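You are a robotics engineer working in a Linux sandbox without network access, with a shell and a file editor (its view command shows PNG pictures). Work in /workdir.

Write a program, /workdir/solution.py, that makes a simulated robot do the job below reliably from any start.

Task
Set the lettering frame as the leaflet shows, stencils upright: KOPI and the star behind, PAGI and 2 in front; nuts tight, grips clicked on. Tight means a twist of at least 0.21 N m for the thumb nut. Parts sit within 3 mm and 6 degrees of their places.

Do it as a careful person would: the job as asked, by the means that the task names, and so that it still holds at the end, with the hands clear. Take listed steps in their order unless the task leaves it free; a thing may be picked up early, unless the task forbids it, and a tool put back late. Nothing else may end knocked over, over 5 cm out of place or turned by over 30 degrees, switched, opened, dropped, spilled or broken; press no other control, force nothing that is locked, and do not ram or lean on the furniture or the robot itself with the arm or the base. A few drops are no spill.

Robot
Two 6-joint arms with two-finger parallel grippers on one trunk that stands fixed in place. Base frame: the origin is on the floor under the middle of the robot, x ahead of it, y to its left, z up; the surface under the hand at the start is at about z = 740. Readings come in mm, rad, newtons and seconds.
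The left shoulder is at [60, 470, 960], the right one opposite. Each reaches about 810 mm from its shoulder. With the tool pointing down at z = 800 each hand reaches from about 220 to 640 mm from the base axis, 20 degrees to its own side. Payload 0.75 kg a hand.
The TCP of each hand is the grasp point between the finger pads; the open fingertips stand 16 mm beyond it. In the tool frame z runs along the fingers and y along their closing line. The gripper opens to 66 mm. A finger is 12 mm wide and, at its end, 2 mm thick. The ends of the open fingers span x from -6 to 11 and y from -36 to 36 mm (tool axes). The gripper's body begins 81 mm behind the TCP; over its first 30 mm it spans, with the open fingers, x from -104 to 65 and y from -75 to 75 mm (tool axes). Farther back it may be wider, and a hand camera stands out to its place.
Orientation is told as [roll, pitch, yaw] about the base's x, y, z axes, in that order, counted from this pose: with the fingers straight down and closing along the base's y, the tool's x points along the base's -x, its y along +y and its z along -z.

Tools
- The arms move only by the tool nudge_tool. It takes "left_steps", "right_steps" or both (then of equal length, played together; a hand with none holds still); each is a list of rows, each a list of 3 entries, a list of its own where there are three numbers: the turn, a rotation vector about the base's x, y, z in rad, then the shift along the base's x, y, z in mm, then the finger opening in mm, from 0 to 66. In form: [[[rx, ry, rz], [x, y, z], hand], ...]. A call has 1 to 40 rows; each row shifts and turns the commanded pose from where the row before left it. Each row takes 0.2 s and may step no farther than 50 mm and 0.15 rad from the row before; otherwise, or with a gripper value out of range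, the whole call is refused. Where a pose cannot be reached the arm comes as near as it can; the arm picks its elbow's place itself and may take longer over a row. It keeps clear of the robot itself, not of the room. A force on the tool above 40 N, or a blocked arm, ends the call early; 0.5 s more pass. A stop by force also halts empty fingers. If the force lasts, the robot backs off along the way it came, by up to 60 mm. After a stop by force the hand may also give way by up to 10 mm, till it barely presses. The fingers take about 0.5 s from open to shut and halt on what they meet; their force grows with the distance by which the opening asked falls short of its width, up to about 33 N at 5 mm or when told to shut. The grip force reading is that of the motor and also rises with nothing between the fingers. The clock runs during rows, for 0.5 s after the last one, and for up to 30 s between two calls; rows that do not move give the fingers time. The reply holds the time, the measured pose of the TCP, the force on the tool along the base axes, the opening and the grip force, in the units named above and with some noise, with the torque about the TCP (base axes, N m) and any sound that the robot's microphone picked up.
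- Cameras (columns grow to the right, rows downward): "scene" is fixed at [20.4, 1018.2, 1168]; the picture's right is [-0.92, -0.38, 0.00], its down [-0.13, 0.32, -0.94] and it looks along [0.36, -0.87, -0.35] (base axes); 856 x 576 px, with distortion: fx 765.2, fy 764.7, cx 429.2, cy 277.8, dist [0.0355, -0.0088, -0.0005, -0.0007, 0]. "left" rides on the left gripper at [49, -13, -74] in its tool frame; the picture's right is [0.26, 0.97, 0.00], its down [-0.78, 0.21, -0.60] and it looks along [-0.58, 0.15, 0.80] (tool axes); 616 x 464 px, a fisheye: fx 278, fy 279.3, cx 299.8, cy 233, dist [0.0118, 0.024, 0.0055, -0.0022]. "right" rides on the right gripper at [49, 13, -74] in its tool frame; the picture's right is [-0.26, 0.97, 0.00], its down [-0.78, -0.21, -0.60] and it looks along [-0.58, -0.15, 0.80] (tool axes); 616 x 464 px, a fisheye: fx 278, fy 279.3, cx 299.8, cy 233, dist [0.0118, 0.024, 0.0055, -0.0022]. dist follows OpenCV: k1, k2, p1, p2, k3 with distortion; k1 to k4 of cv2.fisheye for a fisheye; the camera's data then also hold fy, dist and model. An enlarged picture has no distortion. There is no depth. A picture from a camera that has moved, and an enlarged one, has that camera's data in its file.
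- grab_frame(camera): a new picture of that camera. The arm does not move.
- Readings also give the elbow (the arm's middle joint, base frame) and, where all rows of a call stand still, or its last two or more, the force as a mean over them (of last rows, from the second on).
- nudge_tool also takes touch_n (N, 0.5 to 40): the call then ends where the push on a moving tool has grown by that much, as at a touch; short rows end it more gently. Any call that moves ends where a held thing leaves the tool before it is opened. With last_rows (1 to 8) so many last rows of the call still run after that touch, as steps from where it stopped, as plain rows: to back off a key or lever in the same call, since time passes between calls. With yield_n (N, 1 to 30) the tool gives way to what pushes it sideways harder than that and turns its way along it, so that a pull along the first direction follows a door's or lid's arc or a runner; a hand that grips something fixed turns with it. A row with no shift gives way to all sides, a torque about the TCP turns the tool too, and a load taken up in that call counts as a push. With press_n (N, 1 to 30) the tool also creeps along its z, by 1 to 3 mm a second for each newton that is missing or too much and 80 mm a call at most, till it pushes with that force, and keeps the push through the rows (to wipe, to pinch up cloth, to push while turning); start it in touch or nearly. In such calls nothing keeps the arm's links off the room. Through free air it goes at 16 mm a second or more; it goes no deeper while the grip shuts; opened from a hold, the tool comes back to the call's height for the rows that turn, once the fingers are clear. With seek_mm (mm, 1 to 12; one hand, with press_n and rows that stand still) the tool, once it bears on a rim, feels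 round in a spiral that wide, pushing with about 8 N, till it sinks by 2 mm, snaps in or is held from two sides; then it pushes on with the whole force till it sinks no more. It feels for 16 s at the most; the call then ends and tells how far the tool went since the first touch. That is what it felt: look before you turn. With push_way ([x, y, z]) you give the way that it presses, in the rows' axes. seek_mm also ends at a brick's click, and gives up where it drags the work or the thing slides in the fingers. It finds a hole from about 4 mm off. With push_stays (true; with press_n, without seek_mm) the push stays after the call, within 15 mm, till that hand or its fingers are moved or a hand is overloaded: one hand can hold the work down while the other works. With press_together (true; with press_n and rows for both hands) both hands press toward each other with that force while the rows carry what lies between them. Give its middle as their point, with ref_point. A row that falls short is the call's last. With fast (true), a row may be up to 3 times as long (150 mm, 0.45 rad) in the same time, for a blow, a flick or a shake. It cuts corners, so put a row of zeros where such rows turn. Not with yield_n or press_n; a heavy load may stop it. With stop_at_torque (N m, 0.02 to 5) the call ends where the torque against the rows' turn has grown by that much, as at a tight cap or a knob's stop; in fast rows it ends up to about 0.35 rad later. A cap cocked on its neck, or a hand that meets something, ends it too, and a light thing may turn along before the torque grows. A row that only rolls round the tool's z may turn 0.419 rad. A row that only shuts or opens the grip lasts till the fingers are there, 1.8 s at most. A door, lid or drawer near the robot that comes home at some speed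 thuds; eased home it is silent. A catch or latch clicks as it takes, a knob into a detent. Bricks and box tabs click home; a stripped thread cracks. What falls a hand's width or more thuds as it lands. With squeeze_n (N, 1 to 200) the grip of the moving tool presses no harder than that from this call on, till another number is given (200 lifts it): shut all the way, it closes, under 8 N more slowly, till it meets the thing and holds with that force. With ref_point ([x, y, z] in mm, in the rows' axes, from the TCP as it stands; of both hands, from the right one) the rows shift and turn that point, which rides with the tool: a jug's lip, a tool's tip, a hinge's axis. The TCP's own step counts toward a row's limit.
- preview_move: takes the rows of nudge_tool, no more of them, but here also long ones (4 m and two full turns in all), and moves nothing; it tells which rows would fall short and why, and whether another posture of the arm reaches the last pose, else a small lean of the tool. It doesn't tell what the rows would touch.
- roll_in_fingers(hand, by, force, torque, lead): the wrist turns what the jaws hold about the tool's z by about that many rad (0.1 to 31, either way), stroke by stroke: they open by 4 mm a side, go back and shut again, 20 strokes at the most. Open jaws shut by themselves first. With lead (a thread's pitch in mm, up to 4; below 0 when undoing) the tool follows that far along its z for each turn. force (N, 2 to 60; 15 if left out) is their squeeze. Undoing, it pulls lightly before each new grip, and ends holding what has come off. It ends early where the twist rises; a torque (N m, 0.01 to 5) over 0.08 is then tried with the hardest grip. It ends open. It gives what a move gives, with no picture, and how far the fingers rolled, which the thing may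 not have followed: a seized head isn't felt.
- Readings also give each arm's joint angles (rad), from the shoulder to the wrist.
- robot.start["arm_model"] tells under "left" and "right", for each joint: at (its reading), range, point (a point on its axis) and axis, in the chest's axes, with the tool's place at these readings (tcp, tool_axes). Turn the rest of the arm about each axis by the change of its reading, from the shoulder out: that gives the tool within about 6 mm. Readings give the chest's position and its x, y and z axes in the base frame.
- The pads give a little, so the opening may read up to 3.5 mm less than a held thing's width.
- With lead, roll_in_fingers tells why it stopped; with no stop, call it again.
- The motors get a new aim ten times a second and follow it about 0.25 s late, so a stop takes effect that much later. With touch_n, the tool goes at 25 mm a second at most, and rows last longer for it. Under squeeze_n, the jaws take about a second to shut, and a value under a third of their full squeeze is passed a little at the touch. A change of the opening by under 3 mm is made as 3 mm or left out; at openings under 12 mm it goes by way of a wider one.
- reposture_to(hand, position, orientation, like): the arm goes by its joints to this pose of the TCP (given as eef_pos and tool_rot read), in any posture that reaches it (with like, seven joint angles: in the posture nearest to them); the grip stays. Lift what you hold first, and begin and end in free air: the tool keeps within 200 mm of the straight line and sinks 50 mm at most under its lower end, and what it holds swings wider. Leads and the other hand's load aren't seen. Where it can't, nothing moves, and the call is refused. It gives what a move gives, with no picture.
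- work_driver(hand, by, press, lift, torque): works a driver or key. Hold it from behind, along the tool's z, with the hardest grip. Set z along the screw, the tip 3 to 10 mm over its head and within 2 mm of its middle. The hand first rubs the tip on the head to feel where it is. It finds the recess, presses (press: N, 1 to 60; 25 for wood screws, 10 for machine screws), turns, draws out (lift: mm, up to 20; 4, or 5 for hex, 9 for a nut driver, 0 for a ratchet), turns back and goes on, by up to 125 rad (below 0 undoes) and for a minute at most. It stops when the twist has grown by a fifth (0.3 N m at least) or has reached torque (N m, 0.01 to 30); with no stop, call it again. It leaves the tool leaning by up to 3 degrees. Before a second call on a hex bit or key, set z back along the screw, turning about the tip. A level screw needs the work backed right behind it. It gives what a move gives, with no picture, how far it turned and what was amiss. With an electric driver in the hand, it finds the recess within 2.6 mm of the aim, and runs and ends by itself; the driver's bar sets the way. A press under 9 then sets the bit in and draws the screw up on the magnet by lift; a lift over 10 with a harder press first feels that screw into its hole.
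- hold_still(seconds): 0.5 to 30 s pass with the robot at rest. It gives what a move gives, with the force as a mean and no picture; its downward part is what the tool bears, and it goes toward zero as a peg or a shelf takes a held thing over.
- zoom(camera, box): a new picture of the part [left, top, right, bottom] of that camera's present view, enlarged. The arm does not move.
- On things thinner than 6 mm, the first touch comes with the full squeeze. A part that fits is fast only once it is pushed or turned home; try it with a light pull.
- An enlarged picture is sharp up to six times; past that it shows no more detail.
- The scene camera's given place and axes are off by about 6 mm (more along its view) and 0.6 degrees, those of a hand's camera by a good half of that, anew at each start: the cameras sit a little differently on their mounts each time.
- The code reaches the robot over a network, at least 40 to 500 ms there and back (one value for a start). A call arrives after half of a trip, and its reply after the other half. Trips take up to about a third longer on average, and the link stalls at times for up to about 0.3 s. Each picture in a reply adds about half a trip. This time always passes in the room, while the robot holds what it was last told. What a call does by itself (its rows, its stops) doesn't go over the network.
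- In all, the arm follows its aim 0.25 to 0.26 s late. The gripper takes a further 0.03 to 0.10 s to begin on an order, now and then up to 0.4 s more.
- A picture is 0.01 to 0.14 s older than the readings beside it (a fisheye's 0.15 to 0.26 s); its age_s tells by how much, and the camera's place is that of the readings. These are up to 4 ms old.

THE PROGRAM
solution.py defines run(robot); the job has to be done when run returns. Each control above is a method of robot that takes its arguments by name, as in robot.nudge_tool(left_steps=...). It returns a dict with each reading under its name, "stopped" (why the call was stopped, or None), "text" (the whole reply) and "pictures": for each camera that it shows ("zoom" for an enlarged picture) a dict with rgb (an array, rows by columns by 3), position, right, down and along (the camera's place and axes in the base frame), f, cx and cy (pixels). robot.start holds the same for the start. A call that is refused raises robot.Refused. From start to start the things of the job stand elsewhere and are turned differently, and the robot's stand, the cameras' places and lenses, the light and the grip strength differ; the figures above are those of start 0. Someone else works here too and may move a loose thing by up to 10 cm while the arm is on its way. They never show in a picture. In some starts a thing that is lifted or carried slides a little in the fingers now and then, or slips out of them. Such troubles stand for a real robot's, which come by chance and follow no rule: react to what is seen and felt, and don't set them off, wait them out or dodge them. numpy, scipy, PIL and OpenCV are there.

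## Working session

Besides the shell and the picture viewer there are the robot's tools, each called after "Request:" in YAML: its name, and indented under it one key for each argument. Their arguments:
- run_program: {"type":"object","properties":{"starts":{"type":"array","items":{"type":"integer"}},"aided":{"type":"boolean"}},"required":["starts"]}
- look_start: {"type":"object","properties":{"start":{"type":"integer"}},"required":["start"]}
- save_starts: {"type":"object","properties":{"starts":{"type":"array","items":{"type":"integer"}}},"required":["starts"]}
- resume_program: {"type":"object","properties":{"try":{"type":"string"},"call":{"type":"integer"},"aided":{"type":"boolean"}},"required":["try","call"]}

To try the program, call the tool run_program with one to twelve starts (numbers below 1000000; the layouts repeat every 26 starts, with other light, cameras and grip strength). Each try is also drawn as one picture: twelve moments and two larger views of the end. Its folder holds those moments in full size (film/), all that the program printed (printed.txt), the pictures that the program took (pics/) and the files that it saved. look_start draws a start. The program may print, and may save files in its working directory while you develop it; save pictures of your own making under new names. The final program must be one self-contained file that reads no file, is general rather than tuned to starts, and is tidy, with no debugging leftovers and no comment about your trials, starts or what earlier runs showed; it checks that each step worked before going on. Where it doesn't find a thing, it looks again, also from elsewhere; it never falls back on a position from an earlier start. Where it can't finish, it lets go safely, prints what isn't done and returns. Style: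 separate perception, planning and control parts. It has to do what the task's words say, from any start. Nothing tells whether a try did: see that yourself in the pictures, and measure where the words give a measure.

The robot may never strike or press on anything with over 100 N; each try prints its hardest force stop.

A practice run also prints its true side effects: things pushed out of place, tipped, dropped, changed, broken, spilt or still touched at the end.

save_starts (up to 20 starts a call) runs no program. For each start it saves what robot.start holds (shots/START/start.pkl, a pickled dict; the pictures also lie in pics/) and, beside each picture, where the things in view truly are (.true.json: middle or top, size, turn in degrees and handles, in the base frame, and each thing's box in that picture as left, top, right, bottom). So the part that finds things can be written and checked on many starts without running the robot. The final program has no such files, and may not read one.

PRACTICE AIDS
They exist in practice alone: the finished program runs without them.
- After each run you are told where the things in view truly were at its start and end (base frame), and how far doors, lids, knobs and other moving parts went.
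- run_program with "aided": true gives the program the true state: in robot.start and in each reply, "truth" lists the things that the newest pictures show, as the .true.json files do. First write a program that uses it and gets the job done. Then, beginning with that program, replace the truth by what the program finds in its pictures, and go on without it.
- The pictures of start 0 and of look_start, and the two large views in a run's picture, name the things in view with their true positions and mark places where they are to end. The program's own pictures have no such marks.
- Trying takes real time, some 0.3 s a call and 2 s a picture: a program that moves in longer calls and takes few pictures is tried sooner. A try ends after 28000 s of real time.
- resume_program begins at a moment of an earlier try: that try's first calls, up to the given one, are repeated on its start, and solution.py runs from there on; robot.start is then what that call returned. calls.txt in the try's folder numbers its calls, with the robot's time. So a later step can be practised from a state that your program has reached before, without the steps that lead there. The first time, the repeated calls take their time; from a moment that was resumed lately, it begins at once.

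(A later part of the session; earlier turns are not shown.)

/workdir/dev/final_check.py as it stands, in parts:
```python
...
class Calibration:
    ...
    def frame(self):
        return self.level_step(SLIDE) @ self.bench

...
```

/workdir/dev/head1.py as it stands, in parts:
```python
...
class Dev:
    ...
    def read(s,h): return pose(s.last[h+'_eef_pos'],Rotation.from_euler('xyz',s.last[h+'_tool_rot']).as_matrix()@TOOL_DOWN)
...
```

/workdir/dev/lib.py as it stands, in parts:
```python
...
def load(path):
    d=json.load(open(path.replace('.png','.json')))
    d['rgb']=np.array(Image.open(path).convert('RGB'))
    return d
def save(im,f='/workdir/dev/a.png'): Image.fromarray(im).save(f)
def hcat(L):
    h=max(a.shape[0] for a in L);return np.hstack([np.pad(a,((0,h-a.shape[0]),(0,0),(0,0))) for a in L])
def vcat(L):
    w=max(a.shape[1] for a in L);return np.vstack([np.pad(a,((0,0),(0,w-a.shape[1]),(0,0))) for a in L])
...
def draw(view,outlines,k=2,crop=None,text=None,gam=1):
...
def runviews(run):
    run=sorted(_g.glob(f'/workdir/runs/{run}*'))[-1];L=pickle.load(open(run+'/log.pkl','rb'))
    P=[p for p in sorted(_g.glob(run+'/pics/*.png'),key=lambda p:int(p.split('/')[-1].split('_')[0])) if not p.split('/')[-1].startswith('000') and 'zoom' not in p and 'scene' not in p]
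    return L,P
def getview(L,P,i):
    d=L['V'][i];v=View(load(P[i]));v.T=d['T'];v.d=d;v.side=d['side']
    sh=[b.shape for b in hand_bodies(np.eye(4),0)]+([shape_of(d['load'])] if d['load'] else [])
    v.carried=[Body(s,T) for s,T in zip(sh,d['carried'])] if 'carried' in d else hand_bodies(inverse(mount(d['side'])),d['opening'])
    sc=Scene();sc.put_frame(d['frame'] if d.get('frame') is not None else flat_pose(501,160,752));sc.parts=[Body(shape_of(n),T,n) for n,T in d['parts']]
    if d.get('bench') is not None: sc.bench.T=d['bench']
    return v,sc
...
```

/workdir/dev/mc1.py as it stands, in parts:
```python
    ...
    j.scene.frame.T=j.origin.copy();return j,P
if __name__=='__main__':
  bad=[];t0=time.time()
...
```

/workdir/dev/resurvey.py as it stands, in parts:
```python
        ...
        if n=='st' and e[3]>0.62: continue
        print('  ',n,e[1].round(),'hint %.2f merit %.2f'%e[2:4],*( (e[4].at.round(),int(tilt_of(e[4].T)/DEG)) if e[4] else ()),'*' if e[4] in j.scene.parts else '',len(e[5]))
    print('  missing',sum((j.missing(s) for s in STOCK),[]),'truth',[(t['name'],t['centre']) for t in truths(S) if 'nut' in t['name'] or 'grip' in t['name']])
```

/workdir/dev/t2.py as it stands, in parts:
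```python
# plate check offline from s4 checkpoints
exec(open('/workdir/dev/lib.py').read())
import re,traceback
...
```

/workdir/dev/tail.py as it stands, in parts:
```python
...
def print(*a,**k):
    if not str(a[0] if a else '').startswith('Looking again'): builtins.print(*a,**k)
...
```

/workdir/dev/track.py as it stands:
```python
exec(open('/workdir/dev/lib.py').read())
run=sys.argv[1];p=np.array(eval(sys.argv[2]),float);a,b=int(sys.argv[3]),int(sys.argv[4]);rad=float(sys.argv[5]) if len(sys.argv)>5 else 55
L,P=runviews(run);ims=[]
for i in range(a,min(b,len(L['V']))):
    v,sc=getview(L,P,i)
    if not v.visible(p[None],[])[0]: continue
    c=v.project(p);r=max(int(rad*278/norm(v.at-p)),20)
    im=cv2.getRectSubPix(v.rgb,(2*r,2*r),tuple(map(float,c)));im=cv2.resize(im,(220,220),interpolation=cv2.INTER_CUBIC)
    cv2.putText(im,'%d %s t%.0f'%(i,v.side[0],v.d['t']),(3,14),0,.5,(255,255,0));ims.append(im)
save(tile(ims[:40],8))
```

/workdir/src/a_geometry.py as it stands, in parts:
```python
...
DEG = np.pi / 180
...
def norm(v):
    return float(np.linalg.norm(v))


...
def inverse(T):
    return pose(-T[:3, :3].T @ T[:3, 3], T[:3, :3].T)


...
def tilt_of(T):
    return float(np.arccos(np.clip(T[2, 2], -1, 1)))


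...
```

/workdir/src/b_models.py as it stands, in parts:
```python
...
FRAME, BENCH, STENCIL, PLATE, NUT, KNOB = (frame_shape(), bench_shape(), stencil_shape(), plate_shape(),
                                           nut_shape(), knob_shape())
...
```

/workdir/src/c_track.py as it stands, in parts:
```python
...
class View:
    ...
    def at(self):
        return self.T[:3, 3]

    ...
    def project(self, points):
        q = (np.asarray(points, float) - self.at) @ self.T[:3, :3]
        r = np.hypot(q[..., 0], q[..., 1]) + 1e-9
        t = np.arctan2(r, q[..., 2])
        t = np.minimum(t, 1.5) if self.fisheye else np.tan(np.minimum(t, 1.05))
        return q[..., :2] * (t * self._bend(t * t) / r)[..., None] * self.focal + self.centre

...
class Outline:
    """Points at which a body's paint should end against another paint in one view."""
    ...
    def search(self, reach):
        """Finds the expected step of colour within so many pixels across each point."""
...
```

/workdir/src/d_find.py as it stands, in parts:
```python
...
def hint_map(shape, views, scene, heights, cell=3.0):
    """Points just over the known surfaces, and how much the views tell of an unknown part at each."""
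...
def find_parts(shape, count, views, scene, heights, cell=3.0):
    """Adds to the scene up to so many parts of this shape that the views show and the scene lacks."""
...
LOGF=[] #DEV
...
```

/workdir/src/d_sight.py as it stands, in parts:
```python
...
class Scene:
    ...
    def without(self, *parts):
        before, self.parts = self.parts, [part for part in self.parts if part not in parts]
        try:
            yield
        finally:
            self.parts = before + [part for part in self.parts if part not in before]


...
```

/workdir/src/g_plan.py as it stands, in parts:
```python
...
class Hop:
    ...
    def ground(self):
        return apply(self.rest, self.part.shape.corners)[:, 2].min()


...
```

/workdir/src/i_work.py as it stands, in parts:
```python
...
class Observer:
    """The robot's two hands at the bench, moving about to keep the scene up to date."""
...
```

```bash
cd /workdir && cat > dev/t3.py <<'EOF'
# replay a nut search: run i0 i1 [drop names near]
exec(open('/workdir/dev/lib.py').read())
def setup(run,a,b,ref=None,shape=NUT,keep=lambda p:p.at[2]>785):
    L,P=runviews(run);V=[getview(L,P,i)[0] for i in range(a,b)];sc=getview(L,P,ref if ref else b)[1]
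    sc.frame.T=L['V'][b-1]['frame']
    sc.parts=[p for p in sc.parts if p.shape is not shape or keep(p)]
    onf=[p for p in sc.parts if (np.abs((inverse(sc.frame.T)@p.T)[:2,3])<(92,155)).all()]
    sc.fitted={p:inverse(sc.frame.T)@p.T for p in onf}
    o=Observer.__new__(Observer);o.scene=sc
    return V,sc,o.ground()
def sheet(sc):
    ims=[]
    for shape,seed,h,m,body,near in LOGF:
        print('  seed',seed.round(),'hint %.2f merit %.2f'%(h,m),body and (body.at.round(),int(tilt_of(body.T)/DEG)),body in sc.parts)
        row=[]
        for v in near[:4]:
            p=body.at if body else seed;c=v.project(p);r=int(40*278/norm(v.at-p));os=[]
            if body:
                with sc.without(body): o=Outline(v,body,sc.bodies)
                o.search(2.5);os=[o]
            im=draw(v,os,3,(c[0]-r,c[1]-r,c[0]+r,c[1]+r))
            row.append(cv2.resize(im,(200,200)) if im.size else np.zeros((200,200,3),np.uint8))
        if row:
            im=vcat(row);cv2.putText(im,'h%.2f m%.2f'%(h,m),(3,14),0,.5,(255,255,0));ims.append(im)
    save(hcat(ims))
if __name__=='__main__':
    V,sc,g=setup(sys.argv[1],int(sys.argv[2]),int(sys.argv[3]))
    t=time.time();f=find_parts(NUT,int(sys.argv[4]),V,sc,g);print([p.at.round() for p in f],time.time()-t);sheet(sc)
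EOF
python3 dev/t3.py 052_start139 0 14 8
```

```text
[array([378.,  12., 760.]), array([316., -53., 754.]), array([357., 140., 760.]), array([281., -57., 752.]), array([385.,  86., 760.])] 14.938407182693481
  seed [377.  12. 762.] hint 0.81 merit 0.76 (array([378.,  12., 760.]), 0) True
  seed [266. -48. 752.] hint 0.79 merit 0.30 (array([272., -58., 757.]), 131) False
  seed [314. -54. 752.] hint 0.78 merit 0.81 (array([316., -53., 754.]), 91) True
  seed [359. 144. 762.] hint 0.68 merit 0.72 (array([357., 140., 760.]), 0) True
  seed [281. -54. 752.] hint 0.65 merit 0.59 (array([281., -57., 752.]), 47) True
  seed [386.  87. 762.] hint 0.64 merit 0.67 (array([385.,  86., 760.]), 0) True
  seed [278. -36. 752.] hint 0.48 merit 0.85 (array([288., -28., 754.]), 107) False
  seed [ 644. -210.  762.] hint 0.44 merit 0.42 (array([ 634., -212.,  761.]), 174) False
  seed [293. -42. 752.] hint 0.40 merit 0.79 (array([287., -44., 753.]), 69) False
  seed [512.   9. 768.] hint 0.38 merit 0.20 (array([498.,  -3., 767.]), 163) False
  seed [275.   0. 752.] hint 0.38 merit 0.73 (array([287.,  -1., 752.]), 108) False
  seed [ 644. -354.  762.] hint 0.38 merit 0.42 (array([ 633., -350.,  767.]), 140) False
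  seed [512.  27. 768.] hint 0.37 merit 0.08 (array([501.,  37., 760.]), 30) False
  seed [302. -66. 752.] hint 0.37 merit 0.76 (array([315., -53., 753.]), 90) False
```

View /workdir/dev/a.png

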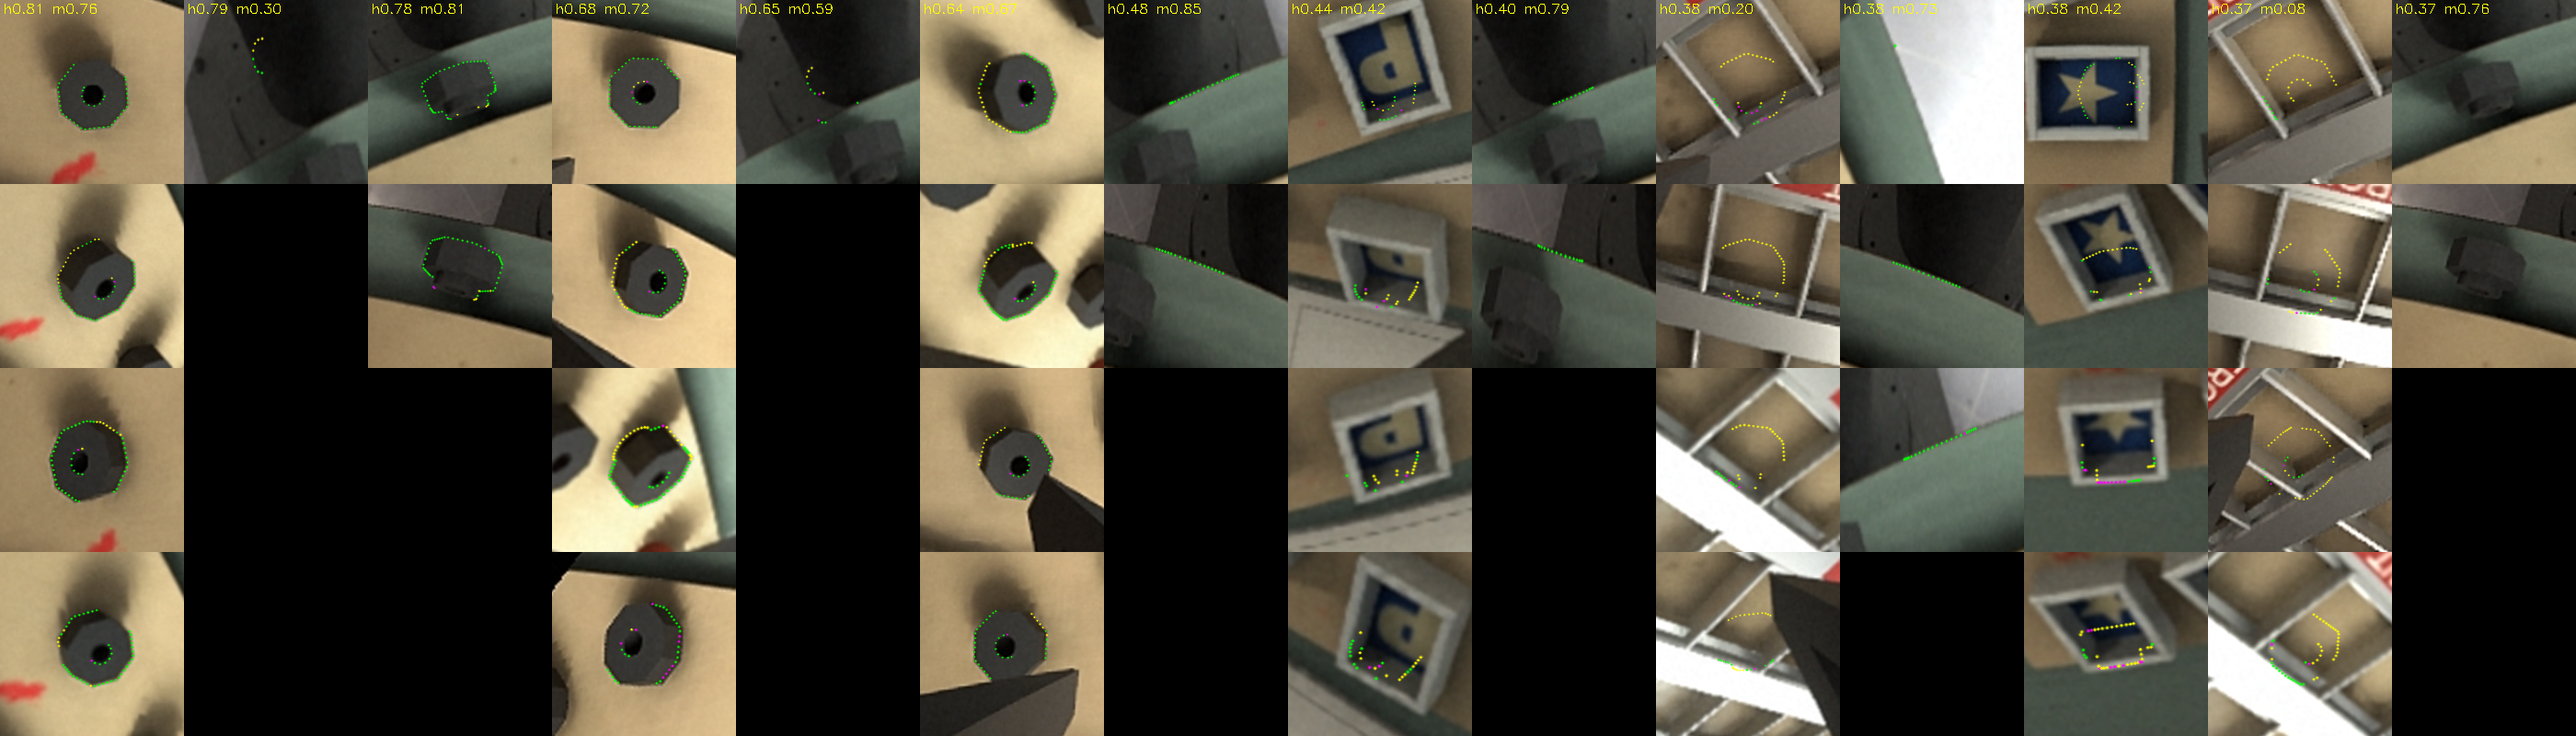

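```bash
cd /workdir && python3 - <<'EOF'
import pickle
V=pickle.load(open('runs/052_start139/log.pkl','rb'))['V']
print([(i,v['side'][0],int(v['t'])) for i,v in enumerate(V) if i>110])
EOF
python3 dev/t3.py 052_start139 119 133 3
```

```text
[(111, 'l', 1522), (112, 'r', 1531), (113, 'r', 1536), (114, 'r', 1539), (115, 'r', 1542), (116, 'r', 1550), (117, 'r', 1561), (118, 'r', 1567), (119, 'l', 1575), (120, 'l', 1578), (121, 'l', 1582), (122, 'l', 1585), (123, 'l', 1588), (124, 'l', 1592), (125, 'r', 1599), (126, 'r', 1602), (127, 'r', 1606), (128, 'r', 1609), (129, 'r', 1612), (130, 'r', 1615), (131, 'r', 1618), (132, 'r', 1622), (133, 'r', 1644), (134, 'r', 1647), (135, 'r', 1651), (136, 'r', 1656), (137, 'r', 1660), (138, 'r', 1663), (139, 'l', 1677), (140, 'l', 1698), (141, 'l', 1702), (142, 'l', 1706), (143, 'l', 1710), (144, 'l', 1713), (145, 'l', 1717), (146, 'l', 1720), (147, 'l', 1728), (148, 'l', 1734), (149, 'l', 1740), (150, 'l', 1742), (151, 'l', 1745), (152, 'l', 1749), (153, 'l', 1752), (154, 'l', 1756), (155, 'l', 1759), (156, 'r', 1766), (157, 'r', 1768), (158, 'r', 1772), (159, 'r', 1776), (160, 'r', 1779), (161, 'r', 1782), (162, 'r', 1784), (163, 'r', 1789), (164, 'r', 1813), (165, 'r', 1819), (166, 'r', 1823), (167, 'r', 1826), (168, 'l', 1841), (169, 'l', 1847), (170, 'l', 1852), (171, 'l', 1856), (172, 'l', 1860), (173, 'r', 1870), (174, 'r', 1876), (175, 'r', 1881), (176, 'l', 1889), (177, 'l', 1896), (178, 'l', 1910), (179, 'l', 1927), (180, 'l', 1946), (181, 'l', 1949), (182, 'l', 1953), (183, 'l', 1956), (184, 'l', 1960), (185, 'l', 1963), (186, 'r', 1970), (187, 'r', 1973), (188, 'r', 1977), (189, 'r', 1980), (190, 'r', 1983), (191, 'r', 1986), (192, 'r', 1989), (193, 'r', 1993), (194, 'r', 2002), (195, 'l', 2011), (196, 'l', 2033)]
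[] 23.968400716781616
  seed [266. -51. 752.] hint 0.79 merit 0.37 (array([257., -60., 753.]), 48) False
  seed [281. -45. 752.] hint 0.57 merit 0.67 (array([280., -48., 754.]), 89) False
  seed [548.  63. 771.] hint 0.49 merit 0.35 (array([538.,  53., 772.]), 47) False
  seed [548.  27. 774.] hint 0.48 merit 0.27 (array([534.,  36., 780.]), 170) False
  seed [278. -63. 752.] hint 0.48 merit 0.54 (array([281., -57., 752.]), 44) False
  seed [266.   0. 752.] hint 0.47 merit 0.29 (array([272.,  -9., 752.]), 51) False
  seed [548. 105. 771.] hint 0.44 merit 0.49 (array([540.,  93., 772.]), 9) False
  seed [554.  42. 771.] hint 0.41 merit 0.50 (array([542.,  46., 773.]), 167) False
  seed [548.  -9. 771.] hint 0.40 merit 0.46 (array([536.,   1., 781.]), 161) False
```

View /workdir/dev/a.png

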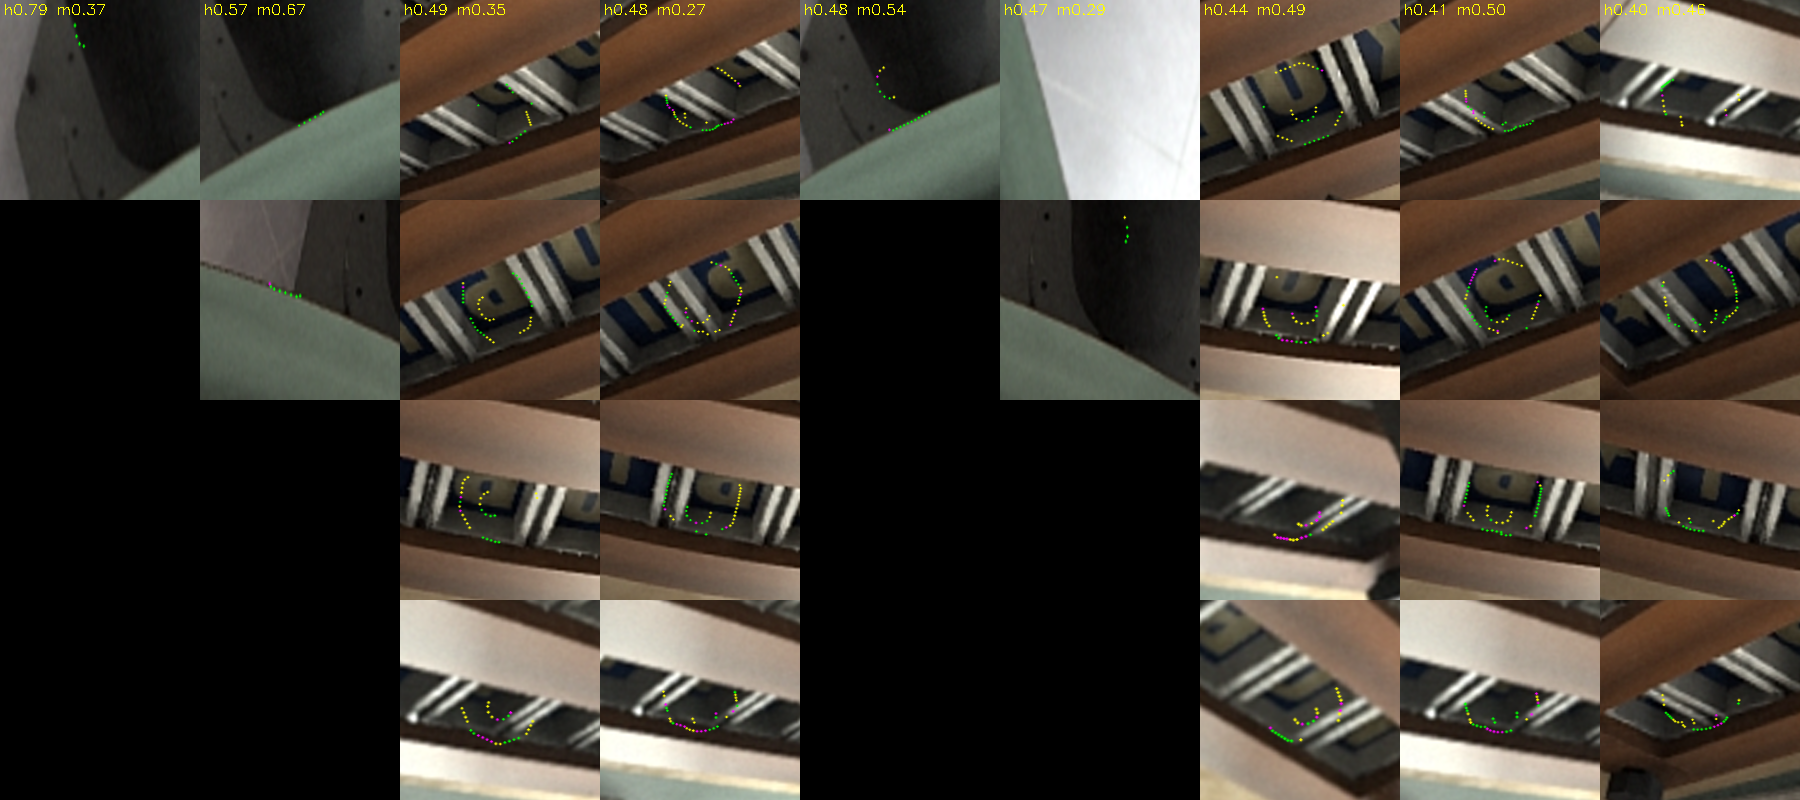

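```bash
cd /workdir && python3 dev/track.py 052_start139 378,86,760 119 194 45 && cp dev/a.png dev/b.png && cat > dev/t4.py <<'EOF'
__name__='x';exec(open('/workdir/dev/t3.py').read())
V,sc,g=setup('052_start139',119,133)
grid,h=hint_map(NUT,V,sc,g);hb=cv2.GaussianBlur(h,(0,0),7/3)
d=np.linalg.norm((grid-(380,86,760))[...,:2],axis=-1)<15;print(hb[d].max())
im=[cv2.applyColorMap((np.clip(x,0,1)*255).astype(np.uint8),cv2.COLORMAP_JET)[::-1,::-1,::-1] for x in (h,hb)]
save(vcat([cv2.resize(vcat(im),None,fx=3,fy=3,interpolation=0),np.array(Image.open('dev/b.png'))[:660]]))
EOF
python3 dev/t4.py
```

```text
0.31530288041238896
```

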